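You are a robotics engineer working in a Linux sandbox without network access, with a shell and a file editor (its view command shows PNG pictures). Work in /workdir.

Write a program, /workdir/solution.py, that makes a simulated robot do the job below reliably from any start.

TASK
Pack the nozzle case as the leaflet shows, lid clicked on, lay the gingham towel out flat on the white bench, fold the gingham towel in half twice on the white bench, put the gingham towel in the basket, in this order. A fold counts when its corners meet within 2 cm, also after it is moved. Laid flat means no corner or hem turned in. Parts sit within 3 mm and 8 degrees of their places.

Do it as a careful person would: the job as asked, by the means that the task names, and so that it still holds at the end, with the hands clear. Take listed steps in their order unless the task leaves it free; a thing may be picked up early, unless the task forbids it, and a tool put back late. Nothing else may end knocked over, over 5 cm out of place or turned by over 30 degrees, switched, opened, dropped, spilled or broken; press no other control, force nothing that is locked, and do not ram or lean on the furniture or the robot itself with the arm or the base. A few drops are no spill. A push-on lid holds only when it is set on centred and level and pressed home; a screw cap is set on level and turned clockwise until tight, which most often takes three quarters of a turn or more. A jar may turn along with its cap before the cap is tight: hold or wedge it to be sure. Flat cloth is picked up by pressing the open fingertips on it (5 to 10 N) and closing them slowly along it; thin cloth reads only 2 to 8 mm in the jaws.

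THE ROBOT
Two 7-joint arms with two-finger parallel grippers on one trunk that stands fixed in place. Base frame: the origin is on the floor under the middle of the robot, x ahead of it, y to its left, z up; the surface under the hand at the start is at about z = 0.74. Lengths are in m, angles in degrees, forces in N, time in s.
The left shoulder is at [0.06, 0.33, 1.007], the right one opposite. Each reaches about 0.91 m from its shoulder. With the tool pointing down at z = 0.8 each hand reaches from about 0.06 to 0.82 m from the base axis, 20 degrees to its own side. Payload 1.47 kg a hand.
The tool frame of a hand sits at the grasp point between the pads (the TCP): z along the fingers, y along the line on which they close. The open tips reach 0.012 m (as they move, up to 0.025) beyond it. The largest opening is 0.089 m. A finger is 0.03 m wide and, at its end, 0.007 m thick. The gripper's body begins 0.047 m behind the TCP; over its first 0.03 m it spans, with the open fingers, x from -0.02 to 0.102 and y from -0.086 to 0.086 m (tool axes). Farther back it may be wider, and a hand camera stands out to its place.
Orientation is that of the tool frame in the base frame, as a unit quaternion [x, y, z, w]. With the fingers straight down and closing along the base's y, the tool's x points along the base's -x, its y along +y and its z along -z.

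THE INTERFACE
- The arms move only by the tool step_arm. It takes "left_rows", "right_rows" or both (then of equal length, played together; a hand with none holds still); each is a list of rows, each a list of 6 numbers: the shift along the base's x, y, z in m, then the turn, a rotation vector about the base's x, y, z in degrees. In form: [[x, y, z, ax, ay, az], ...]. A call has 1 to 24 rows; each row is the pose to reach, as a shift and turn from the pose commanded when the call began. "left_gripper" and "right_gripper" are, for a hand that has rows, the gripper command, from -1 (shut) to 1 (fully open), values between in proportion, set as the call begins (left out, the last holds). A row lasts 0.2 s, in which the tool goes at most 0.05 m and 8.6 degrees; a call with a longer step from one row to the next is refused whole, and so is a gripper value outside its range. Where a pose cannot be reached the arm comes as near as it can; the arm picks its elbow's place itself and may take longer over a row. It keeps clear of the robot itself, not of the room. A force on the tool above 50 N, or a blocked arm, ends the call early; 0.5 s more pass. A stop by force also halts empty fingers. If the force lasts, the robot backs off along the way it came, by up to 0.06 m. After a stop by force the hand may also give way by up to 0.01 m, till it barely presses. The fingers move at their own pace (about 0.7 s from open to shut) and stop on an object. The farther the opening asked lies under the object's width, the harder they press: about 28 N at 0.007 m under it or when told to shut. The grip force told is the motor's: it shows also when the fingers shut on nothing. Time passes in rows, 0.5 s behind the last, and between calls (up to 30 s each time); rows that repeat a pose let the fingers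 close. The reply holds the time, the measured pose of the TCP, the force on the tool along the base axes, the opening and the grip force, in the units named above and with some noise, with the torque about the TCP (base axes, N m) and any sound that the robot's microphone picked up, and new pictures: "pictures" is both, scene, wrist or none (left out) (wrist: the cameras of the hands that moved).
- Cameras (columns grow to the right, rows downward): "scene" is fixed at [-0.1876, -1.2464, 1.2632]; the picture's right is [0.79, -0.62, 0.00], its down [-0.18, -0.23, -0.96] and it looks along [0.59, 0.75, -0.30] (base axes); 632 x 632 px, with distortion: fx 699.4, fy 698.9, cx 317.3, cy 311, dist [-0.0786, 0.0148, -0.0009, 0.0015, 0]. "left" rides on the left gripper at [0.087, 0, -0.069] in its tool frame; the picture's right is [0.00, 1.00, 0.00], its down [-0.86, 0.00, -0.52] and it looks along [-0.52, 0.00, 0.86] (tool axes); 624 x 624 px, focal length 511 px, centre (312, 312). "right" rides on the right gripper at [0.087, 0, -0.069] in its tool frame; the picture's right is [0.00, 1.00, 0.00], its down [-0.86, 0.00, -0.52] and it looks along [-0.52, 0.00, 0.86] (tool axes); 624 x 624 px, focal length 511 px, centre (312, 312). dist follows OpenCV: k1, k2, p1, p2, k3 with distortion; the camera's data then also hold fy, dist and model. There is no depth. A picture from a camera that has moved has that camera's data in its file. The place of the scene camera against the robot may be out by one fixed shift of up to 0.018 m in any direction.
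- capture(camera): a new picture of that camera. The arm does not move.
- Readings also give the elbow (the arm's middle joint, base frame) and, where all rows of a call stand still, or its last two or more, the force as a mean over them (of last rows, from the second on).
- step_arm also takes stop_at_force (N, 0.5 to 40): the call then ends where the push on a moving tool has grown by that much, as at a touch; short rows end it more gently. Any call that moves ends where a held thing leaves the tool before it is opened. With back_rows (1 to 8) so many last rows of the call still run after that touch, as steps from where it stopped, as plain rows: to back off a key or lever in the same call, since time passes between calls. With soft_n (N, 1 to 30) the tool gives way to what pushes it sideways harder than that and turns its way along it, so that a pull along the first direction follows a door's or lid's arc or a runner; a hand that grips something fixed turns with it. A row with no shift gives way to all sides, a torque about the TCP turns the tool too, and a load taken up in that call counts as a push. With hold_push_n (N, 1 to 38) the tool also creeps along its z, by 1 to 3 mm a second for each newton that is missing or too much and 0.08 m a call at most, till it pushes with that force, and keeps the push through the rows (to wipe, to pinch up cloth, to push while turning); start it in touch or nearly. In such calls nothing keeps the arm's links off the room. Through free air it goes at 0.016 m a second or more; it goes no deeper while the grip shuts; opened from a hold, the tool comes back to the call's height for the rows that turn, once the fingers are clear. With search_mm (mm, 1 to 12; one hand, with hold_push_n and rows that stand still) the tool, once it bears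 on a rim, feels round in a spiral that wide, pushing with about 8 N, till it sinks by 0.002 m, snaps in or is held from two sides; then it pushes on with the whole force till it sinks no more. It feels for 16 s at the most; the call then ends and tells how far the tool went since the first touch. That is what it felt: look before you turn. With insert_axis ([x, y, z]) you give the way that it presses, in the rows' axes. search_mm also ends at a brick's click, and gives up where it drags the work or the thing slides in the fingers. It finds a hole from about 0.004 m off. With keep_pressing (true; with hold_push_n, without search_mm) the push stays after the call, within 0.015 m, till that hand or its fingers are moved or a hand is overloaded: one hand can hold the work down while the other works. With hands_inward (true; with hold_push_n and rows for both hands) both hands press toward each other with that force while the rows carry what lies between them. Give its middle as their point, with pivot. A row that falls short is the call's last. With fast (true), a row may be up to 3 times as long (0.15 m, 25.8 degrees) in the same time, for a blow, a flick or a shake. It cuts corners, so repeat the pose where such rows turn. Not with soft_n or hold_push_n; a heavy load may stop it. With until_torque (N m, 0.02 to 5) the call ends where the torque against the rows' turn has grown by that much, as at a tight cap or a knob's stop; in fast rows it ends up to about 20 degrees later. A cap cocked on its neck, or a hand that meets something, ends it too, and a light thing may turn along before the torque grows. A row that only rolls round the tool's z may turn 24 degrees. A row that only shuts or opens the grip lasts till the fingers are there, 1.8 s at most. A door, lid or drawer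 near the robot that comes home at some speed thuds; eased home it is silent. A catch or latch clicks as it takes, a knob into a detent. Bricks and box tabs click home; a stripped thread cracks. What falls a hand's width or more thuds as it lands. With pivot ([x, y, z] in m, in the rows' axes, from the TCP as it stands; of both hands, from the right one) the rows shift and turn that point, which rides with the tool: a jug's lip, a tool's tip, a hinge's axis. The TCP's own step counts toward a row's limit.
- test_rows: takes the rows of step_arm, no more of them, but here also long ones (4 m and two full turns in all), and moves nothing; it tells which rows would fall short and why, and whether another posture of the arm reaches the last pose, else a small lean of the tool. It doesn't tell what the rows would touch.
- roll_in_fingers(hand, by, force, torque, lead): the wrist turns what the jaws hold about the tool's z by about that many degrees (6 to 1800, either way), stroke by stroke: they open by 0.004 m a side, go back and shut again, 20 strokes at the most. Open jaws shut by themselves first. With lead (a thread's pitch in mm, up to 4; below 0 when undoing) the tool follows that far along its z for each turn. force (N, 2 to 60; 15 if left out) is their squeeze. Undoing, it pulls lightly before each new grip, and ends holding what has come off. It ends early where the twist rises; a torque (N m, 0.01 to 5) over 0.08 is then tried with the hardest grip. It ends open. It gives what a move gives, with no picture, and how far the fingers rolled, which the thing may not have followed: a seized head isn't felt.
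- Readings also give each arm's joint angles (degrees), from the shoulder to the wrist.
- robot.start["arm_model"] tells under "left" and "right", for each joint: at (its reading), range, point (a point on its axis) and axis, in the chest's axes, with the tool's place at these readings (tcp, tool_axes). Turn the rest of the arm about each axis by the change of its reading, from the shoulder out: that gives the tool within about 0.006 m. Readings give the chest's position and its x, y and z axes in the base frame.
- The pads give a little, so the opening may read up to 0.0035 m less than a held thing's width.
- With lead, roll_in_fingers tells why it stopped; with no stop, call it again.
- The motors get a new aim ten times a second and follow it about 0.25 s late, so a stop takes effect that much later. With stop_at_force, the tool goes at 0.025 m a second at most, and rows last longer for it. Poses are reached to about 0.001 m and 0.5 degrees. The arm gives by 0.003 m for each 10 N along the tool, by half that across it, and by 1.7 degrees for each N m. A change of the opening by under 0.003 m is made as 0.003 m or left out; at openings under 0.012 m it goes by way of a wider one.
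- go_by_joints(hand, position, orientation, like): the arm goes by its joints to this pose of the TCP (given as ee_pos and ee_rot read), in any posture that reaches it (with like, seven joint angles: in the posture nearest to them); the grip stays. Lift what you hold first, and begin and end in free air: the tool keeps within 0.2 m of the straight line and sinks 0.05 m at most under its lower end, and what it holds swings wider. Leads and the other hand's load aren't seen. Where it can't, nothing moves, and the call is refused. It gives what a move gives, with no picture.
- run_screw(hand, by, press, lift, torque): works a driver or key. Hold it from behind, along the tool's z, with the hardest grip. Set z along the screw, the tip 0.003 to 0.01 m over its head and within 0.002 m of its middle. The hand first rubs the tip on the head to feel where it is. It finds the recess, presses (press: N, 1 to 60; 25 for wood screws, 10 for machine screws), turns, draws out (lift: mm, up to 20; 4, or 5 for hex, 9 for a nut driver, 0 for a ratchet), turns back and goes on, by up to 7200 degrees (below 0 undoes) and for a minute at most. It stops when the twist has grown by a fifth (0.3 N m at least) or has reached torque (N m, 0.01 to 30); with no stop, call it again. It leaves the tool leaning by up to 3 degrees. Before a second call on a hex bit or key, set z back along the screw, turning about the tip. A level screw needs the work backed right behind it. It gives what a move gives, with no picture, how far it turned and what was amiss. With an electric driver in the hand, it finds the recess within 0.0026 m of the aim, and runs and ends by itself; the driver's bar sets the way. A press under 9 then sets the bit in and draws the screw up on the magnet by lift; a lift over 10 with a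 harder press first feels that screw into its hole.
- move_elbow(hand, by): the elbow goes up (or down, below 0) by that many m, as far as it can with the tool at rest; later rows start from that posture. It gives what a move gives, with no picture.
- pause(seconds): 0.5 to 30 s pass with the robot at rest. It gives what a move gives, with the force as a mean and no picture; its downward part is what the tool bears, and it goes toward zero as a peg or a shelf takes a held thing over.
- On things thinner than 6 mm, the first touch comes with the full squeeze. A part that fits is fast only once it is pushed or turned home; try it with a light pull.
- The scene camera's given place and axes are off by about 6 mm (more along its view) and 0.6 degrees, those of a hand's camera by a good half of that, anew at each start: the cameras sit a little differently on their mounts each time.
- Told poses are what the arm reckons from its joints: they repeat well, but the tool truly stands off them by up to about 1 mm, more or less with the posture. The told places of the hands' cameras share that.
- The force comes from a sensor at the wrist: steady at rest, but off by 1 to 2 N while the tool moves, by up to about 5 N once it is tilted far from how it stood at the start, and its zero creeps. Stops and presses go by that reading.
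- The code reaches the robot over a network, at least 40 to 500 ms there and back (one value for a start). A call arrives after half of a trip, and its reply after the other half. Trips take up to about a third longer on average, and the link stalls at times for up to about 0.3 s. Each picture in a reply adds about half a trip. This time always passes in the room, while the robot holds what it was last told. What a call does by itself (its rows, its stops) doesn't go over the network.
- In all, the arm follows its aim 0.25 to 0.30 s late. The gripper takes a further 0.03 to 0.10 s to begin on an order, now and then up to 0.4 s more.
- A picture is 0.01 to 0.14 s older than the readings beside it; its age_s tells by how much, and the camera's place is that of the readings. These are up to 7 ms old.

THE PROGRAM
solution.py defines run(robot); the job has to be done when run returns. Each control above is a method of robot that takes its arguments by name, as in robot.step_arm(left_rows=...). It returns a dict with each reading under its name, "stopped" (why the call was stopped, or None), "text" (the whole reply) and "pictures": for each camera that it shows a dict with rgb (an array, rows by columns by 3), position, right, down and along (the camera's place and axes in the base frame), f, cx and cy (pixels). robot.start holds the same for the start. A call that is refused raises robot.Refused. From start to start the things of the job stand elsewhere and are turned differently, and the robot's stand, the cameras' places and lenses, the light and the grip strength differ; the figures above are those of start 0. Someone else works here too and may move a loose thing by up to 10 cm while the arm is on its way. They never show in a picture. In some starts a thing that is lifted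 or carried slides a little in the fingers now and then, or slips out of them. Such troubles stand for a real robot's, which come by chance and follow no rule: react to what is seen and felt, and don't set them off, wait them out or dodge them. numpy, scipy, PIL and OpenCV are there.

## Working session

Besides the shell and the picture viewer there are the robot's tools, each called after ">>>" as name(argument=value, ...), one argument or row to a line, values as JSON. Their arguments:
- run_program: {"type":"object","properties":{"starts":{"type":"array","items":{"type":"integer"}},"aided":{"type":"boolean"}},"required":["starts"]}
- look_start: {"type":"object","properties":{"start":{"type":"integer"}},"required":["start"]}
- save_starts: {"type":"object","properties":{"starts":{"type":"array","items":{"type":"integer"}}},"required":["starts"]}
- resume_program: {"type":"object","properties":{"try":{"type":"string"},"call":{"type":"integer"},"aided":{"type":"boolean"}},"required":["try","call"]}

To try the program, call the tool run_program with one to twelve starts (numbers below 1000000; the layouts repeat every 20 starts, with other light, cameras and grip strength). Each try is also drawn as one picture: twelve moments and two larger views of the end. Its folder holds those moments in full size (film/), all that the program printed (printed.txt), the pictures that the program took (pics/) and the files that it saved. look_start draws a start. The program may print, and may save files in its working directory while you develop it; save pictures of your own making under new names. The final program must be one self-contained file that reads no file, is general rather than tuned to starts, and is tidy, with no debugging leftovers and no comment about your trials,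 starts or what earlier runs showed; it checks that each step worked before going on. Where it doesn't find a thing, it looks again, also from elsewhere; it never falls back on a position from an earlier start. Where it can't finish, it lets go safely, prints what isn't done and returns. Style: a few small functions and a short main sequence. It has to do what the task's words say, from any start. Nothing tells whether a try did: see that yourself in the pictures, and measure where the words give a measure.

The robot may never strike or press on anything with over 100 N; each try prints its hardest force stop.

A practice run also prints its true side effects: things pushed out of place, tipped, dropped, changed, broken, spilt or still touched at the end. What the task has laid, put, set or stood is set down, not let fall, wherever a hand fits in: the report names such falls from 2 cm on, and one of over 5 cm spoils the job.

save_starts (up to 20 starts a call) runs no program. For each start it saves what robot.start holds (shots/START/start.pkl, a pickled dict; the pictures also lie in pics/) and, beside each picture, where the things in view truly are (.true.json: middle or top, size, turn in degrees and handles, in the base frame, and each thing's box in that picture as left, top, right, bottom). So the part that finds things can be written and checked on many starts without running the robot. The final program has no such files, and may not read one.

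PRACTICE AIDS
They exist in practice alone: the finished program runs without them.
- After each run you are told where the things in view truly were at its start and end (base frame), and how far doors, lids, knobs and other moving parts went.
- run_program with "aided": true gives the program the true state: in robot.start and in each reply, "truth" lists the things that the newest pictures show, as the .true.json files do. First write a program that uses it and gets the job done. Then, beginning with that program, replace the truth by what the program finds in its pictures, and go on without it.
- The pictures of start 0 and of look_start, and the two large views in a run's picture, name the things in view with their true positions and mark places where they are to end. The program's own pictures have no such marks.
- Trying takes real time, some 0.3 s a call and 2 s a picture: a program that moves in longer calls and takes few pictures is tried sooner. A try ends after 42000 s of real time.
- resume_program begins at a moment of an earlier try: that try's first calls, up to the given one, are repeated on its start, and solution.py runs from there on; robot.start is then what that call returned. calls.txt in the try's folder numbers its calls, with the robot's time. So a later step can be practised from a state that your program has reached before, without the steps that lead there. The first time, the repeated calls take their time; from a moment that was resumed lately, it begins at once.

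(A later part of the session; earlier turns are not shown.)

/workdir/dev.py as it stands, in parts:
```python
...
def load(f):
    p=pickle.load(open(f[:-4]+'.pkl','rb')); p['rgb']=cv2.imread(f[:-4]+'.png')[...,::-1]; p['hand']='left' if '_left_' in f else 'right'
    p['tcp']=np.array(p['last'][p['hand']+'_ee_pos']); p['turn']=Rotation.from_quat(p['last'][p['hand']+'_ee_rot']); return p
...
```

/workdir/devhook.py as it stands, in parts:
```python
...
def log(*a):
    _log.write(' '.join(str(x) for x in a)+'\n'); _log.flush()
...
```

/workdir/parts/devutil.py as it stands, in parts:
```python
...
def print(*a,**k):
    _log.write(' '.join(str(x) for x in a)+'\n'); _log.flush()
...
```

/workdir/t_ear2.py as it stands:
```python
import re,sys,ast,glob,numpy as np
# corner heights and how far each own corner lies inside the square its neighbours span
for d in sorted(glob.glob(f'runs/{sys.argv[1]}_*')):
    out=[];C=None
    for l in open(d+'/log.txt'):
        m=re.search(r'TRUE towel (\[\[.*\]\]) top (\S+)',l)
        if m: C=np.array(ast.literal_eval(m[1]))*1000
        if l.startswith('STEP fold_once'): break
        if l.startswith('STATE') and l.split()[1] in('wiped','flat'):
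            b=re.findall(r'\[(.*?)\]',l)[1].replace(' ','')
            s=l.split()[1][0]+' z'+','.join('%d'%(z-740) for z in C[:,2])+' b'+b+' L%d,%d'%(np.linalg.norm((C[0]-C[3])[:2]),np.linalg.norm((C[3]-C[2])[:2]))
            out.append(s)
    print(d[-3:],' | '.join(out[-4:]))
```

```bash
cd /workdir; cat t_fake.py; cat t_elb2.py; cat sumf2.py
```

```text
# offline: kinematic stand-in for the robot, to catch plain errors and refused rows
import sys,os,pickle,numpy as np
os.makedirs('/tmp/fk_start0',exist_ok=True); os.chdir('/tmp/fk_start0')
exec(open('/workdir/solution.py').read())
LAY=pickle.load(open('/workdir/layouts.pkl','rb'))
class Fake:
    def __init__(s):
        s.start=dict(pickle.load(open('/workdir/shots/0/start.pkl','rb'))); s.start['pictures']={}; s.last=dict(s.start); s.notes=[]
    def step_arm(s,**k):
        l=dict(s.last); l['stopped']=None; l['text']=''
        for h in BOTH:
            if h+'_rows' in k:
                R=np.array(k[h+'_rows']); d=np.diff(np.vstack([np.zeros(6),R]),axis=0)
                assert np.linalg.norm(d[:,:3],axis=1).max()<=0.05 and np.linalg.norm(d[:,3:],axis=1).max()<=8.6,(h,np.abs(d).max(0))
                l[h+'_ee_pos']=(np.array(l[h+'_ee_pos'])+R[-1,:3]).tolist(); r=Rotation.from_rotvec(R[-1,3:],degrees=True)*Rotation.from_quat(l[h+'_ee_rot']); l[h+'_ee_rot']=r.as_quat().tolist()
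                if h+'_gripper' in k: l[h+'_opening']=max((k[h+'_gripper']+1)*WIDE/2,0.005)
                if k.get('hold_push_n') in (6,8,10) and k.get(h+'_gripper')==-1: s.notes.append(h[0]+'%.0f/%.0f/%.0f'%tuple(A.at(h)[3:]))
        l['time_s']+=0.2*len(R)+0.7; s.last=l; return l
    def move_elbow(s,**k): return s.last
    def capture(s,**k): return None
scene=lambda *a:None; corner_shift=weave_shift=edge_shift=lambda *a:np.zeros(2); Arms.view=lambda s,h:None; Arms.look=lambda s,h:None
def rect(x,y,dx,dy):
    c=np.array([[x,y+dy/2],[x,y-dy/2],[x+dx,y-dy/2],[x+dx,y+dy/2]])
    return Shape(np.vstack([np.linspace(c[k-1],c[k],50) for k in range(4)]),c,np.array([dy,dx,dy,dx]),np.zeros(4),dx*dy/TOWEL.prod())
for n in range(20):
    r=Fake(); A=Arms(r); l=LAY[n]; b=Bench(l['front']-0.005,(l['tray']+l['basket'])/2,abs(l['tray']-l['basket'])/2); f,m,h=b
    s=rect(f+.03,m,.312,.473); towel_shape=lambda v:s; V['side']=0
    survey(A,b); spread(A,b,rect(f+.15,m,.1,.28),NEAR,True); survey(A,b); centre(A,b,rect(f+.08,m,.3,.47)); spread(A,b,rect(f+.04,m,.3,.47),NEAR,False); survey(A,b)
    smooth(A,b,s,NEAR); survey(A,b); k=1 if m>0.04 else -1; fold_once(A,b,None,s); y=np.clip(.03+.04*k,m-.06,m+.06); survey(A,b)
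    _rel=release
    def release(a,g,w=0.028): r.notes.append('|'+' '.join('%.0f/%.0f'%tuple(A.at(h)[4:]) for h in g)); _rel(a,g,w)
    fold_again(A,b,None,rect(np.clip(.36,f+.06,f+.075)-.025,y,.237,.312)); survey(A,b)
    to_basket(A,take_crease(A,rect(f+.07,m-.05,.237,.156)),np.r_[f+.18,m+.39,5]); put_down(A,b); release=_rel
    print(n,'%.2f %.2f %.3f'%b,k,*r.notes[4:],round(A.last['time_s']))
import re,sys,glob,ast,pickle,numpy as np
L=pickle.load(open('/workdir/layouts.pkl','rb'))
lim=float(sys.argv[2]) if len(sys.argv)>2 else 0.395
for d in sorted(glob.glob(f'runs/{sys.argv[1]}_*')):
    n=int(d.split('start')[-1]); st=''; out={}
    for l in open(d+'/log.txt'):
        if l.startswith('STEP'): st=l.split()[1]
        m=re.search(r' l(\[.*?\])y(-?\d+) F\[.*?\] o\S+ e(\[.*?\])',l)
        if m:
            p,e=ast.literal_eval(m[1]),ast.literal_eval(m[3])
            if e[1]>lim or e[1]<0.1 or e[2]<1.08:
                k=(st[:6],round(p[0]/.06),round(p[1]/.08),round(p[2]/.05))
                if k not in out or abs(e[1]-.3)>abs(out[k][1][1]-.3): out[k]=(p,e,m[2])
    print(n,'wall%.2f'%(L[n%20]['basket']+.26),' '.join('%s(%d %d %d y%s)e%d,%d'%(k[0],*np.multiply(p,100),y,e[0]*100,e[1]*100) for k,(p,e,y) in out.items()))
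import sys,re,ast,glob,numpy as np
def fmt(v): return '('+' '.join('%d'%round(x) for x in v)+')'
def mx(C,n): return max(np.linalg.norm((p-q)[:n]) for p in C for q in C)
for d in sorted(glob.glob(f'runs/{sys.argv[1]}_*')):
    L=open(d+'/log.txt').read().split('\n'); C=None; out=[]; tag=None; on=False; last=''
    def show(tag):
        if C is None: return
        if '1' in tag: out.append(f'{tag}{fmt(C[0]-C[1])}{fmt(C[3]-C[2])}')
        else: out.append(f'\n    {tag} '+''.join(fmt(c) for c in C-np.r_[C.mean(0)[:2],740])+f' {mx(C,2):.0f}/{mx(C,3):.0f} z{top:.0f}')
    for i,l in enumerate(L):
        m=re.search(r'TRUE towel (\[\[.*\]\]) top (\S+)',l)
        if m: C,top=np.array(ast.literal_eval(m[1]))*1000,(float(m[2])-.74)*1000
        if tag and 'TRUE' not in l: show(tag); tag=None
        if l.startswith('VAR'): out.append(' '.join(re.findall(r': ([^,}]+)',l)))
        if l.startswith('SCENE'):
            t=l.split('_')[-1]
            if 'pinched' in t: on=True; out.append(last)
            if on and t in sys.argv[2:]: tag=t
        elif l.startswith('STATE') and on: show(l.split()[1])
        elif 'w0.000' in l and 'hold_push' in l and '> ' not in l: last='s'+'/'.join(re.findall(r' o(\d\S+)',l))
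        elif l.startswith(('SETBACK','MISS')) and on: out.append(l[:50])
    if on: print(d[-3:],*out)
```

```bash
cd /workdir && python3 sumf2.py 024 2>/dev/null | cut -c1-260; for d in runs/024_*; do echo $d; awk '/STEP fold_again/{f=1} f&&/w0.000/{n=3} n>0{print; n--; if(n==0) f=0}' $d/log.txt | grep -v SCENE | grep -o ' o[0-9.]*' | tr '\n' ' '; echo; done
```

```text
901 '(60 40)' '(-1 1)' s5.2/2.4 fold1(-1 -8 -3)(-17 -25 -3) s5.2/4.4 
    fold2 (2 -14 11)(9 6 11)(7 3 7)(-19 4 7) 28/28 z29 
    fold2 (2 -14 11)(9 6 11)(7 3 7)(-19 4 7) 28/28 z29 s5.2/4.4 s2.4 
    fold2 (0 -7 30)(10 3 26)(6 -3 13)(-14 7 12) 24/28 z33 SETBACK stow Setback('the towel does not lie folde 
    basket (0 -7 30)(10 3 26)(6 -3 13)(-14 7 12) 24/28 z33
902 '(68 30)' '(-1)' s2.3/2.3 fold1(2 3 1)(-1 7 6) s4.0/5.6 MISS fold_again a pose was out of reach SETBACK fold_again Setback('a pose was out of reac 
    fold2miss (4 6 1)(-1 -2 1)(-1 -6 12)(-3 3 18) 13/19 z18 
    fold2miss (4 6 1)(-1 -2 1)(-1 -6 12)(-3 3 18) 13/19 z18 s4.0/5.6 s4.0 
    basket (1 2 6)(1 -2 7)(1 -4 18)(-2 4 23) 9/18 z23
904 '(68 45)' '(-1)' s2.2/2.2 MISS fold_once stopped in row 5 (left hand): the a SETBACK fold_once Setback('stopped in row 5 (left  fold1miss(-3 -1 2)(-5 6 6) s5.6/4.8 
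    fold2 (6 10 1)(0 -6 2)(0 -5 8)(-6 1 17) 17/22 z17 
    fold2 (6 10 1)(0 -6 2)(0 -5 8)(-6 1 17) 17/22 z17 s5.6/4.8 s4.1 
    basket (4 6 6)(1 -6 9)(0 -4 14)(-5 4 19) 12/16 z22
906 '(60 15)' '(-1)' s2.9/2.3 MISS lay a pose was out of reach MISS fold_once a pose was out of reach SETBACK fold_once Setback('a pose was out of reach MISS lay a pose was out of reach SETBACK put_down Setback('a pose was out of reach' fold1missmissmiss(-11 -
907 '(68 30)' '(-1)' s2.5/2.9 MISS fold_once a pose was out of reach SETBACK fold_once Setback('a pose was out of reach SETBACK put_down Setback('a pose was out of reach'
911 '(68 45)' '(-1 1)' s2.5/2.9 fold1(0 -9 -3)(-8 -23 -7) s5.0/4.7 MISS fold_again a pose was out of reach SETBACK fold_again Setback('a pose was out of reac 
    fold2miss (2 -18 22)(14 4 22)(-6 17 12)(-10 -4 18) 36/37 z22 
    fold2miss (2 -18 22)(14 4 22)(-6 17 12)(-10 -4 18) 36/37 z22 MISS take_crease missed the crease 
    fold2missmiss (2 -17 22)(14 5 22)(-6 17 12)(-10 -4 18) 35/36 z22 MISS take_crease missed the crease 
    fold2missmissmiss (3 -17 22)(13 4 22)(-5 17 12)(-11 -4 17) 35/36 z22 MISS take_crease missed the crease 
    fold2missmissmissmiss (3 -17 22)(13 4 22)(-5 17 12)(-11 -4 17) 35/36 z22 MISS take_crease missed the crease SETBACK stow Setback('the towel does not come alon 
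    fold2missmissmissmissmiss (3 -17 22)(13 4 22)(-5 17 12)(-11 -4 17) 35/36 z22 MISS take_crease missed the crease 
    fold2missmissmissmissmissmiss (3 -17 21)(13 4 22)(-5 17 12)(-11 -4 17) 35/36 z22 MISS take_crease missed the crease 
    fold2missmissmissmissmissmissmiss (3 -17 20)(13 5 22)(-5 17 12)(-11 -4 16) 35/36 z22 s5.0/4.7 s2.5 
    fold2missmissmissmissmissmissmiss (6 0 65)(24 0 39)(-20 -4 53)(-9 4 60) 44/46 z65 SETBACK stow Setback('the towel does not lie folde
912 '(68 30)' '(-1 1)' s2.3/2.3 fold1(2 2 2)(-3 3 9) s6.0/4.0 
    fold2 (3 7 1)(-3 -2 5)(1 -6 7)(-2 2 19) 13/19 z19 
    fold2 (3 7 1)(-3 -2 5)(1 -6 7)(-2 2 19) 13/19 z19 s6.0/4.0 s4.4 
    basket (2 1 6)(-2 -2 10)(2 -3 15)(0 3 23) 6/17 z23
914 '(60 15)' '(-1 1)' s2.6/2.6 fold1(-2 -4 -3)(0 -4 -14) s4.8/4.8 
    fold2 (0 -8 7)(4 1 9)(0 10 2)(-2 -3 5) 18/19 z15 
    fold2 (0 -8 7)(4 1 9)(0 10 2)(-2 -3 5) 18/19 z15 s4.8/4.8 s3.8 
    basket (2 -2 17)(5 4 17)(-5 -2 8)(-1 0 15) 12/15 z20
916 '(60 40)' '(-1)' s2.3/2.3 fold1(-2 1 2)(-5 2 9) s4.4/4.4 
    fold2 (50 -8 2)(-63 60 1)(-29 -41 6)(43 -11 7) 132/132 z37 
    fold2 (50 -8 2)(-63 60 1)(-29 -41 6)(43 -11 7) 132/132 z37 s4.4/4.4 s2.0 
    fold2 (63 28 6)(-36 11 13)(-77 -72 1)(51 32 16) 172/172 z68 SETBACK stow Setback('the towel does not lie folde 
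    fold2 (63 28 6)(-36 11 13)(-77 -72 1)(51 32 16) 172/172 z68 SETBACK stow Setback('the towel does not lie folde
918 '(60 40)' '(-1 1)' s2.4/2.4 MISS lay stopped in row 12 (left hand): the arm wa MISS fold_once stopped in row 12 (left hand): the  SETBACK fold_once Setback("stopped in row 12 (left SETBACK put_down Setback('a pose was out of reach'
runs/024_start901
 o5.2  o4.4  o 
runs/024_start902
 o4.0  o5.6  o 
runs/024_start904
 o5.6  o4.8  o 
runs/024_start906
 o5.6  o4.4  o 
runs/024_start907

runs/024_start910

runs/024_start911
 o5.0  o4.7  o 
runs/024_start912
 o6.0  o4.0  o 
runs/024_start913

runs/024_start914
 o4.8  o4.8  o 
runs/024_start916
 o4.4  o4.4  o 
runs/024_start918
```

```bash
cd /workdir && for d in runs/024_*; do echo -n "${d: -3} "; grep -E '^(STATE|GAP|MISS|STEP flatten|STEP fold_once)' $d/log.txt | sed -e 's/STATE //' -e 's/, /,/g' | awk '/STEP fold_once/{exit} {printf "%s; ", $0}' | cut -c1-700; echo; done
```

```text
901 STEP flatten 216.0; start [281,159,315,31] [13,11,7,15] 0.212; GAP 372; spreadf1 [467,299,411,317] [4,8,7,7] 0.908; GAP 453; spreadn1 [483,291,470,298] [2,2,6,2] 0.955; wiped [472,294,470,301] [2,2,6,3] 0.947; flat [473,290,466,296] [2,3,6,6] 0.948; GAP 448; spreadn-1 [477,308,465,302] [4,4,3,11] 0.994; wiped [477,310,467,313] [4,4,4,6] 1.002; wiped [477,309,468,309] [5,4,4,7] 1.001; flat [470,307,463,300] [4,3,5,14] 0.985; flat [471,307,461,300] [3,3,4,14] 0.985; 

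902 STEP flatten 218.7; start [283,158,317,30] [13,11,8,14] 0.212; GAP 371; spreadf1 [470,306,438,315] [3,7,5,5] 0.950; GAP 453; spreadn1 [474,294,472,312] [5,11,6,3] 0.998; wiped [468,310,473,315] [3,4,5,2] 1.001; flat [469,309,467,307] [3,5,5,11] 0.999; flat [470,307,467,307] [3,5,5,12] 0.998; 

904 STEP flatten 232.0; start [279,159,315,32] [13,11,7,15] 0.211; GAP 370; spreadf1 [466,305,403,315] [4,8,12,7] 0.916; GAP 462; spreadn1 [475,309,472,312] [5,2,6,3] 0.999; wiped [472,308,472,316] [3,2,6,3] 1.000; flat [474,305,468,309] [3,1,5,11] 0.994; flat [474,306,468,309] [2,1,5,11] 0.995; 

906 STEP flatten 240.9; start [280,155,316,30] [13,14,7,17] 0.212; GAP 370; spreadf1 [465,308,467,315] [2,6,6,2] 0.988; GAP 450; spreadn1 [475,294,477,312] [5,11,5,2] 1.003; wiped [467,309,476,316] [1,6,5,1] 1.005; flat [470,307,471,310] [3,6,4,5] 1.002; flat [470,306,472,310] [3,6,4,6] 1.002; 

907 STEP flatten 215.2; start [281,156,315,31] [13,11,8,15] 0.210; GAP 371; spreadf1 [459,230,423,314] [2,19,20,2] 0.862; GAP 457; spreadn1 [477,291,473,308] [4,3,5,3] 0.948; GAP 452; spreadn-1 [477,303,464,307] [2,2,6,8] 0.991; wiped [476,308,469,312] [2,2,5,8] 1.000; wiped [476,306,467,310] [3,3,5,9] 0.998; flat [475,304,462,302] [2,2,5,15] 0.987; GAP 445; spreadn1 [476,294,470,295] [5,10,4,14] 0.990; wiped [477,309,471,304] [2,2,4,14] 1.003; wiped [476,309,470,302] [3,3,4,13] 1.001; flat [475,305,464,303] [2,2,4,14] 0.989; GAP 459; spreadn-1 [477,304,468,309] [1,4,6,8] 1.000; wiped [477,308,476,315] [2,3,3,3] 1.006; wiped [476,308,474,314] [3,4,5,3] 1.007; flat [476,307,470,312] [2,3,4,10] 1.

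910 STEP flatten 279.6; start [281,159,316,32] [14,11,8,15] 0.212; GAP 371; spreadf1 [453,301,416,317] [3,15,7,5] 0.914; GAP 447; spreadn1 [458,298,472,315] [2,17,5,3] 0.983; wiped [465,296,441,317] [2,30,9,3] 0.968; flat [464,295,443,316] [2,19,8,2] 0.964; GAP 421; spreadn-1 [467,300,459,304] [2,15,8,9] 0.984; wiped [465,301,464,316] [2,17,6,5] 0.998; wiped [463,301,467,315] [2,19,6,4] 0.998; flat [459,300,466,316] [4,16,5,8] 0.996; GAP 428; spreadn1 [466,302,473,310] [5,14,5,4] 0.996; wiped [449,322,475,315] [3,22,5,4] 1.009; flat [464,299,459,312] [3,16,9,14] 0.998; GAP 414; spreadn-1 [468,294,460,314] [3,15,7,9] 0.992; wiped [463,297,474,319] [2,20,7,3] 1.003; wiped [467,297,471,301] [10,20,

911 STEP flatten 235.1; start [281,159,315,31] [13,11,8,15] 0.211; GAP 371; spreadf1 [456,273,396,317] [3,10,11,2] 0.873; GAP 437; spreadn1 [469,302,471,313] [3,8,6,1] 0.994; wiped [470,308,471,316] [1,4,6,2] 1.000; flat [470,307,470,315] [2,4,6,2] 0.998; flat [469,307,469,316] [2,4,7,1] 0.997; 

912 STEP flatten 221.8; start [280,158,315,30] [13,11,7,16] 0.211; GAP 369; spreadf1 [436,256,431,313] [2,11,23,4] 0.874; GAP 434; spreadn1 [463,303,475,311] [4,8,5,2] 0.991; wiped [465,307,474,315] [2,6,5,2] 0.994; flat [466,307,470,313] [3,6,4,6] 0.999; flat [467,307,470,312] [3,6,4,4] 0.998; 

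913 STEP flatten 247.5; start [281,159,316,30] [12,11,8,15] 0.212; GAP 371; spreadf1 [465,294,419,314] [4,9,2,6] 0.906; GAP 451; spreadn1 [463,301,473,311] [4,10,5,3] 0.992; MISS iron stopped in row 2 (left hand): the arm was blocked (forearm on something outside); the commanded pose is now the measured one; STEP flatten 366.1; wipedmiss [467,304,475,315] [2,4,5,2] 0.995; GAP 447; spreadn1 [466,302,475,311] [4,7,5,3] 0.995; MISS iron stopped in row 2 (left hand): the arm was blocked (forearm on something outside); the commanded pose is now the measured one; 

914 STEP flatten 266.5; start [280,158,317,32] [13,11,7,15] 0.212; GAP 370; spreadf1 [456,264,397,316] [2,12,16,4] 0.874; GAP 461; spreadn1 [473,310,473,311] [5,1,6,2] 1.001; wiped [471,311,474,317] [3,1,5,2] 1.004; flat [471,308,471,311] [2,2,5,7] 1.004; flat [472,308,469,310] [2,2,6,7] 1.003; 

916 STEP flatten 212.0; start [280,159,314,32] [14,10,7,15] 0.210; GAP 370; spreadf1 [461,269,413,311] [2,10,15,3] 0.891; GAP 447; spreadn1 [480,292,470,300] [2,3,6,2] 0.949; GAP 448; spreadn-1 [474,306,468,306] [2,4,4,9] 0.994; wiped [474,308,473,317] [2,4,5,2] 1.000; flat [474,304,467,311] [2,4,4,6] 0.993; flat [472,302,468,313] [2,4,5,6] 0.993; 

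918 STEP flatten 241.0; start [280,154,315,31] [13,14,9,17] 0.211; GAP 370; spreadf1 [469,250,437,280] [3,9,20,5] 0.851; GAP 452; spreadn1 [477,293,472,310] [4,10,4,1] 0.998; wiped [470,309,474,313] [2,5,4,2] 1.005; flat [469,307,468,306] [7,3,6,3] 0.992; flat [469,308,468,306] [7,4,5,3] 0.993; 
```

```bash
cd /workdir && for s in 916 912 914 904; do echo == $s; awk '/STEP fold_again/{f=1} f&&/w0.000/{n=14} n>0{print; n--; if(n==0) exit}' runs/024_start$s/log.txt | grep -v -E 'SCENE|TRUE' | sed -e 's/ e\[[^]]*\]//g' | cut -c1-230; done; python3 t_ear2.py 024 | cut -c1-250
```

```text
== 916
    462.4 l[0.5993, -0.0031, 0.7667]y180 F[0.1, -0.8, 7.0] o4.4 r[0.4124, 0.0009, 0.7668]y180 F[0.5, 0.5, 8.1] o4.4 w0.000 {'hold_push_n': 8} 
    465.1 l[0.5947, -0.0011, 0.9284]y180 F[0.0, -0.7, -0.1] o2.3 r[0.4085, -0.003, 0.9307]y180 F[-0.1, 0.3, 0.0] o4.4   
    467.9 l[0.6292, -0.2287, 0.9212]y180 F[-0.8, -0.5, -0.5] o2.3 r[0.4426, -0.2336, 0.9209]y180 F[-0.1, 0.4, 0.0] o4.0   
    471.3 l[0.629, 0.005, 0.7698]y180 F[-0.9, -0.3, -0.2] o2.3 r[0.4428, 0.0014, 0.7711]y180 F[0.1, 0.4, 0.6] o4.0   
    472.4 l[0.6293, 0.0036, 0.7717]y180 F[-0.4, -1.9, 2.3] o19.6 r[0.4427, 0.0014, 0.7712]y180 F[0.3, 0.2, 0.5] o20.0 w0.020  
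    475.4 l[0.6295, 0.0296, 0.8265]y180 F[-0.8, -0.6, -0.3] o20.4 r[0.4432, 0.0184, 0.8344]y180 F[0.3, 0.3, 0.7] o20.0   
    478.6 l[0.6295, 0.0854, 0.9016]y180 F[0.1, -0.5, 0.0] o20.4 r[0.4428, -0.1127, 0.8973]y180 F[-0.2, 0.4, -0.1] o20.0   
    480.9 l[0.4162, -0.034, 1.1966]y180 F[-0.5, -0.8, 0.4] o88.8 r[0.4657, -0.4947, 0.9199]y180 F[0.0, 0.5, 0.3] o88.8 w0.089  
== 912
    448.8 l[0.5978, 0.0001, 0.7673]y181 F[-1.0, 0.8, 8.5] o6.0 r[0.4114, 0.0023, 0.7672]y180 F[-0.6, -0.9, 8.2] o4.0 w0.000 {'hold_push_n': 8} 
    450.9 l[0.594, 0.0023, 0.9297]y180 F[-1.3, 0.3, -0.3] o4.8 r[0.4074, 0.0002, 0.9309]y180 F[-0.6, -0.1, 0.1] o4.0   
    453.9 l[0.6294, -0.1846, 0.9181]y180 F[-2.1, 0.6, -0.8] o4.4 r[0.4423, -0.1942, 0.923]y180 F[-0.6, -0.5, 0.0] o4.0   
    456.5 l[0.6279, 0.0459, 0.7756]y180 F[-1.1, -5.3, 9.9] o4.0 r[0.4415, 0.0422, 0.7722]y180 F[-0.6, -0.4, 0.3] o4.0   
    458.0 l[0.628, 0.0432, 0.7802]y180 F[-1.8, -2.5, 6.5] o19.2 r[0.4415, 0.042, 0.7723]y180 F[-0.9, -0.4, 0.1] o20.0 w0.020  
    461.4 l[0.6283, 0.0824, 0.811]y180 F[-1.7, 0.7, -0.5] o20.4 r[0.4421, 0.0543, 0.8384]y180 F[-0.9, -0.4, 0.4] o20.0   
    464.8 l[0.629, 0.129, 0.9035]y180 F[-0.8, 0.4, -0.5] o20.4 r[0.442, -0.0691, 0.8958]y180 F[-0.9, -0.2, 0.1] o20.0   
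    467.0 l[0.4166, 0.0091, 1.1965]y180 F[-1.3, 0.5, -0.3] o88.8 r[0.4646, -0.4516, 0.9196]y180 F[-1.0, -0.2, -0.2] o88.8 w0.089  
== 914
    517.6 l[0.6511, 0.0226, 0.7675]y179 F[-1.2, 0.7, 8.9] o4.8 r[0.4633, 0.0273, 0.7666]y179 F[0.6, -0.1, 7.9] o4.8 w0.000 {'hold_push_n': 8} 
    520.4 l[0.6469, 0.0269, 0.9288]y180 F[0.1, 0.1, 0.1] o4.8 r[0.4603, 0.0234, 0.9308]y180 F[0.7, 0.6, -0.3] o4.8   
    523.5 l[0.681, -0.0986, 0.9233]y180 F[-1.1, -3.6, 1.7] o4.5 r[0.4935, -0.1137, 0.9243]y180 F[0.8, 0.2, 0.0] o4.8   
    527.4 l[0.6807, 0.1368, 0.7701]y180 F[-0.8, -3.5, 2.1] o4.5 r[0.4935, 0.1233, 0.7714]y180 F[0.8, -0.2, 0.8] o4.8   
    529.2 l[0.681, 0.1354, 0.772]y180 F[-0.9, -5.2, 4.9] o19.5 r[0.4936, 0.1232, 0.7714]y180 F[0.6, 0.3, -0.3] o19.8 w0.020  
    531.2 l[0.681, 0.1601, 0.8257]y180 F[-1.2, -3.5, 2.1] o20.5 r[0.495, 0.1292, 0.8402]y180 F[0.4, 0.3, 0.4] o19.8   
    534.6 l[0.6818, 0.2183, 0.9024]y180 F[0.2, 0.0, 0.1] o20.5 r[0.4942, 0.0163, 0.8928]y180 F[0.9, 0.3, -0.2] o19.8   
    537.3 l[0.4683, 0.0958, 1.1967]y180 F[1.5, -0.8, 0.0] o89.0 r[0.5175, -0.3635, 0.9205]y180 F[1.1, 0.3, -0.3] o89.0 w0.089  
== 904
    451.2 l[0.5204, -0.0025, 0.7671]y180 F[-0.6, -0.6, 7.6] o5.6 r[0.3326, -0.0004, 0.767]y181 F[-0.5, -1.2, 9.3] o4.8 w0.000 {'hold_push_n': 8} 
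    454.2 l[0.5186, -0.0001, 0.9298]y180 F[0.6, -0.2, -0.1] o4.8 r[0.3301, -0.0025, 0.9301]y180 F[-0.1, -0.1, -0.5] o4.4   
    457.3 l[0.5318, -0.246, 0.9182]y180 F[0.5, -0.1, -0.3] o4.4 r[0.3433, -0.2492, 0.9204]y180 F[-0.1, 0.6, -1.1] o4.4   
    460.6 l[0.5312, -0.0152, 0.7756]y179 F[1.2, -6.4, 11.2] o3.7 r[0.3431, -0.0147, 0.7705]y180 F[-0.3, 0.1, -0.8] o4.4   
    462.4 l[0.531, -0.0191, 0.7802]y179 F[0.6, -4.2, 7.2] o18.1 r[0.3431, -0.0145, 0.7706]y180 F[-0.4, 0.2, -0.8] o20.4 w0.020  
    465.3 l[0.5324, 0.0235, 0.8112]y180 F[0.5, -0.1, -0.1] o19.6 r[0.3441, 0.0046, 0.8338]y180 F[-0.2, 0.4, -0.6] o20.4   
    468.1 l[0.5318, 0.0674, 0.903]y180 F[0.3, -0.4, 0.4] o19.6 r[0.3436, -0.1315, 0.8969]y180 F[0.0, 0.1, -0.3] o20.4   
    471.4 l[0.3187, -0.0518, 1.1963]y180 F[0.7, -0.1, -0.2] o88.8 r[0.3997, -0.5114, 0.9197]y180 F[-0.3, 0.1, -0.2] o88.8 w0.089  
901 w z1,1,1,20 b4,4,4,6 L304,461 | w z1,1,1,20 b5,4,4,7 L302,460 | f z1,3,1,11 b4,3,5,14 L296,452 | f z1,3,1,11 b3,3,4,14 L296,452
902 w z1,1,1,16 b3,4,5,2 L311,467 | f z1,1,1,6 b3,5,5,11 L309,467 | f z1,1,1,6 b3,5,5,12 L309,467
904 w z1,6,1,17 b3,2,6,3 L311,467 | f z1,6,1,5 b3,1,5,11 L308,468 | f z1,6,1,5 b2,1,5,11 L308,468
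906 w z1,1,1,14 b1,6,5,1 L314,473 | f z1,1,1,1 b3,6,4,5 L311,474 | f z1,1,1,1 b3,6,4,6 L311,474
907 w z1,1,1,13 b2,3,3,3 L312,471 | w z1,1,1,14 b3,4,5,3 L312,471 | f z1,1,1,5 b2,3,4,10 L312,469 | f z1,1,1,5 b2,3,4,10 L312,469
910 w z1,2,1,13 b1,18,7,7 L282,466 | f z1,5,1,4 b5,15,7,18 L289,458 | w z1,3,1,16 b6,20,17,8 L307,422 | f z1,3,1,16 b6,20,16,8 L307,422
911 w z1,1,1,17 b1,4,6,2 L313,468 | f z1,3,1,17 b2,4,6,2 L311,466 | f z1,3,1,17 b2,4,7,1 L311,466
912 w z1,1,1,16 b2,6,5,2 L311,470 | f z1,1,1,9 b3,6,4,6 L311,468 | f z1,1,1,9 b3,6,4,4 L311,468
913 
914 w z1,5,1,16 b3,1,5,2 L311,468 | f z1,2,4,7 b2,2,5,7 L309,467 | f z1,2,4,7 b2,2,6,7 L309,467
916 w z1,1,3,14 b2,4,5,2 L315,468 | f z1,1,2,7 b2,4,4,6 L313,468 | f z1,1,2,7 b2,4,5,6 L313,468
918 w z1,1,1,9 b2,5,4,2 L313,472 | f z1,2,1,2 b7,3,6,3 L306,470 | f z1,2,1,2 b7,4,5,3 L306,470
```

```bash
cd /workdir && python3 - <<'E'
import pickle,glob,re
L=pickle.load(open('layouts.pkl','rb'))
for d in sorted(glob.glob('runs/024_*')):
    n=int(d[-3:]); l=L[n%20]
    b=[x for x in open(d+'/log.txt') if 'free_bench' in x][-1].split('=')[1].strip(' ()\n').split()
    f,m,h=map(float,b)
    print(n,'front %.3f/%.3f  right %.3f/%.3f left %.3f/%.3f'%(f,l['front'],m-h,l['tray'],m+h,l['basket']))
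print(L[0])
for n in range(20): print(n,'%.2f %.3f %.3f'%(L[n]['front'],(L[n]['tray']+L[n]['basket'])/2,(L[n]['basket']-L[n]['tray'])/2),end=' | ')
E
grep -h 'TRUE towel' runs/024_start911/log.txt | sed -n 1,8p | cut -c1-200; grep -n -B3 -A12 'corner_shift' runs/024_start911/log.txt | sed -n '/wiped/,$p' | head -5
```

```text
901 front 0.297/0.306  right -0.233/-0.240 left 0.336/0.340
902 front 0.298/0.306  right -0.253/-0.252 left 0.250/0.252
904 front 0.248/0.256  right -0.327/-0.331 left 0.224/0.226
906 front 0.250/0.256  right -0.101/-0.099 left 0.440/0.446
907 front 0.246/0.256  right -0.128/-0.132 left 0.365/0.368
910 front 0.297/0.306  right -0.170/-0.175 left 0.316/0.317
911 front 0.247/0.256  right -0.180/-0.185 left 0.313/0.314
912 front 0.345/0.356  right -0.246/-0.248 left 0.265/0.266
913 front 0.197/0.206  right -0.278/-0.279 left 0.248/0.251
914 front 0.398/0.406  right -0.178/-0.185 left 0.371/0.374
916 front 0.346/0.356  right -0.281/-0.285 left 0.212/0.211
918 front 0.197/0.206  right -0.138/-0.142 left 0.407/0.408
{'front': 0.25599999999999995, 'tray': np.float64(-0.20990479322983518), 'basket': np.float64(0.3455489564486813), 'by': 0.045, 'B': {'name': 'basket', 'top': [0.435, 0.471, 0.745], 'size': [0.225, 0.3], 'yaw': -93.0}, 'all': {'nozzle case': {'name': 'nozzle case', 'centre': [0.501, -0.333, 0.76], 'size': [0.158, 0.057, 0.033], 'yaw': -76.0, 'tilt': 0, 'foot_top_z': [0.744, 0.777], 'box': [261, 376, 349, 419]}, 'large piping nozzle': {'name': 'large piping nozzle', 'centre': [0.403, -0.291, 0.764], 'size': [0.025, 0.025, 0.04], 'yaw': -76.0, 'tilt': 0, 'foot_top_z': [0.744, 0.784], 'box': [238, 388, 251, 412]}, 'small piping nozzle': {'name': 'small piping nozzle', 'centre': [0.34, -0.306, 0.759], 'size': [0.019, 0.019, 0.031], 'yaw': -76.0,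 'tilt': 0, 'foot_top_z': [0.744, 0.775], 'box': [213, 405, 224, 424]}, 'nozzle case lid': {'name': 'nozzle case lid', 'centre': [0.584, -0.312, 0.769], 'size': [0.157, 0.056, 0.051], 'yaw': -76.0, 'tilt': 0, 'foot_top_z': [0.744, 0.795], 'box': [290, 350, 374, 402]}, 'gingham towel': {'name': 'gingham towel', 'centre': [0.454, 0.023, 0.762], 'corners': [[0.534, -0.091, 0.749], [0.455, 0.199, 0.76], [0.417, 0.193, 0.761], [0.374, -0.082, 0.741]], 'top_z': 0.811, 'own_corners': [[0.441, 0.047, 0.741], [0.523, -0.1, 0.745], [0.374, -0.082, 0.741], [0.417, 0.193, 0.761]], 'lies_open': 0.21, 'box': [134, 320, 245, 380]}, 'white bench': {'name': 'white bench', 'top': [0.596, 0.045, 0.74], 'size': [1.18, 0.68], 'yaw': -90.0}, 'draining tray': {'name': 'draining tray', 'centre': [0.462, -0.342, 0.744], 'size': [0.19, 0.33, 0.008], 'yaw': -76.0, 'tilt': 0, 'foot_top_z': [0.74, 0.748], 'box': [186, 369, 383, 463]}, 'nozzle leaflet': {'name': 'nozzle leaflet', 'centre': [0.783, 0.086, 0.873], 'size': [0.42, 0.193, 0.265], 'yaw': -85.0, 'tilt': 0, 'foot_top_z': [0.74, 1.005], 'box': [209, 203, 380, 349]}, 'basket': {'name': 'basket', 'top': [0.435, 0.471, 0.745], 'size': [0.225, 0.3], 'yaw': -93.0}, 'purple t-shirt': {'name': 'purple t-shirt', 'centre': [0.773, 0.471, 0.776], 'corners': [[0.893, 0.513, 0.752], [0.823, 0.568, 0.746], [0.672, 0.404, 0.748], [0.72, 0.371, 0.748]], 'top_z': 0.855, 'own_corners': [[0.776, 0.392, 0.745], [0.77, 0.464, 0.745], [0.874, 0.515, 0.745], [0.695, 0.419, 0.745]], 'lies_open': 0.21, 'neck': [0.801, 0.554, 0.749]}, 'washing tub': {'name': 'washing tub', 'centre': [0.783, 0.467, 0.782], 'size': [0.27, 0.26, 0.085], 'yaw': -2.0, 'tilt': 0, 'foot_top_z': [0.74, 0.825]}}}
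0 0.26 0.068 0.278 | 1 0.31 0.050 0.290 | 2 0.31 0.000 0.252 | 3 0.26 0.000 0.285 | 4 0.26 -0.053 0.278 | 5 0.31 -0.010 0.275 | 6 0.26 0.174 0.273 | 7 0.26 0.118 0.250 | 8 0.26 0.086 0.271 | 9 0.31 0.002 0.270 | 10 0.31 0.071 0.246 | 11 0.26 0.064 0.249 | 12 0.36 0.009 0.257 | 13 0.21 -0.014 0.265 | 14 0.41 0.095 0.280 | 15 0.26 0.093 0.278 | 16 0.36 -0.037 0.248 | 17 0.31 0.080 0.252 | 18 0.21 0.133 0.275 | 19 0.26 0.099 0.284 |      TRUE towel [[0.441, 0.097, 0.741], [0.523, -0.05, 0.745], [0.374, -0.032, 0.741], [0.417, 0.243, 0.761]] top 0.811 open 0.21
     TRUE towel [[0.325, 0.319, 0.741], [0.352, -0.137, 0.742], [0.585, -0.106, 0.761], [0.636, 0.29, 0.757]] top 0.771 open 0.87
     TRUE towel [[0.277, 0.308, 0.741], [0.28, -0.164, 0.742], [0.588, -0.166, 0.741], [0.586, 0.302, 0.757]] top 0.757 open 0.99
     TRUE towel [[0.273, 0.308, 0.741], [0.274, -0.163, 0.741], [0.588, -0.166, 0.741], [0.586, 0.302, 0.757]] top 0.757 open 1.0
     TRUE towel [[0.27, 0.308, 0.741], [0.27, -0.163, 0.743], [0.583, -0.165, 0.741], [0.581, 0.301, 0.757]] top 0.757 open 0.98
     TRUE towel [[0.272, 0.294, 0.741], [0.268, -0.145, 0.743], [0.583, -0.15, 0.741], [0.585, 0.283, 0.757]] top 0.76 open 0.92
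     TRUE towel [[0.617, -0.159, 0.762], [0.622, -0.151, 0.773], [0.646, 0.155, 0.777], [0.588, 0.145, 0.768]] top 0.995 open 0.09
     TRUE towel [[0.548, -0.162, 0.741], [0.548, -0.153, 0.744], [0.542, 0.162, 0.748], [0.534, 0.139, 0.741]] top 0.763 open 0.5
325-STATE wiped [470, 308, 471, 316] [1, 4, 6, 2] 1.000
326-    342.5 l[0.5744, 0.2911, 0.8492]y134 F[0.2, 0.0, 0.3] o43.9 e[0.19, 0.28, 1.27] r[0.5676, -0.1454, 0.8495]y224 F[0.5, 0.0, 0.2] o43.6 e[0.22, -0.31, 1.26] w0.044  
327:  > corner_shift ( [0.5916 0.3078] 44.0269) = [-0.0097 -0.0023]
328:  > corner_shift ( [ 0.5836 -0.1632] -45.9731) = [-0.0009  0.0004]
329-    344.7 l[0.564, 0.2892, 0.817]y134 F[0.2, -0.1, 0.3] o43.9 e[0.2, 0.27, 1.26] r[0.5657, -0.1451, 0.8165]y224 F[0.0, 0.2, -0.2] o43.6 e[0.23, -0.31, 1.25]   
```

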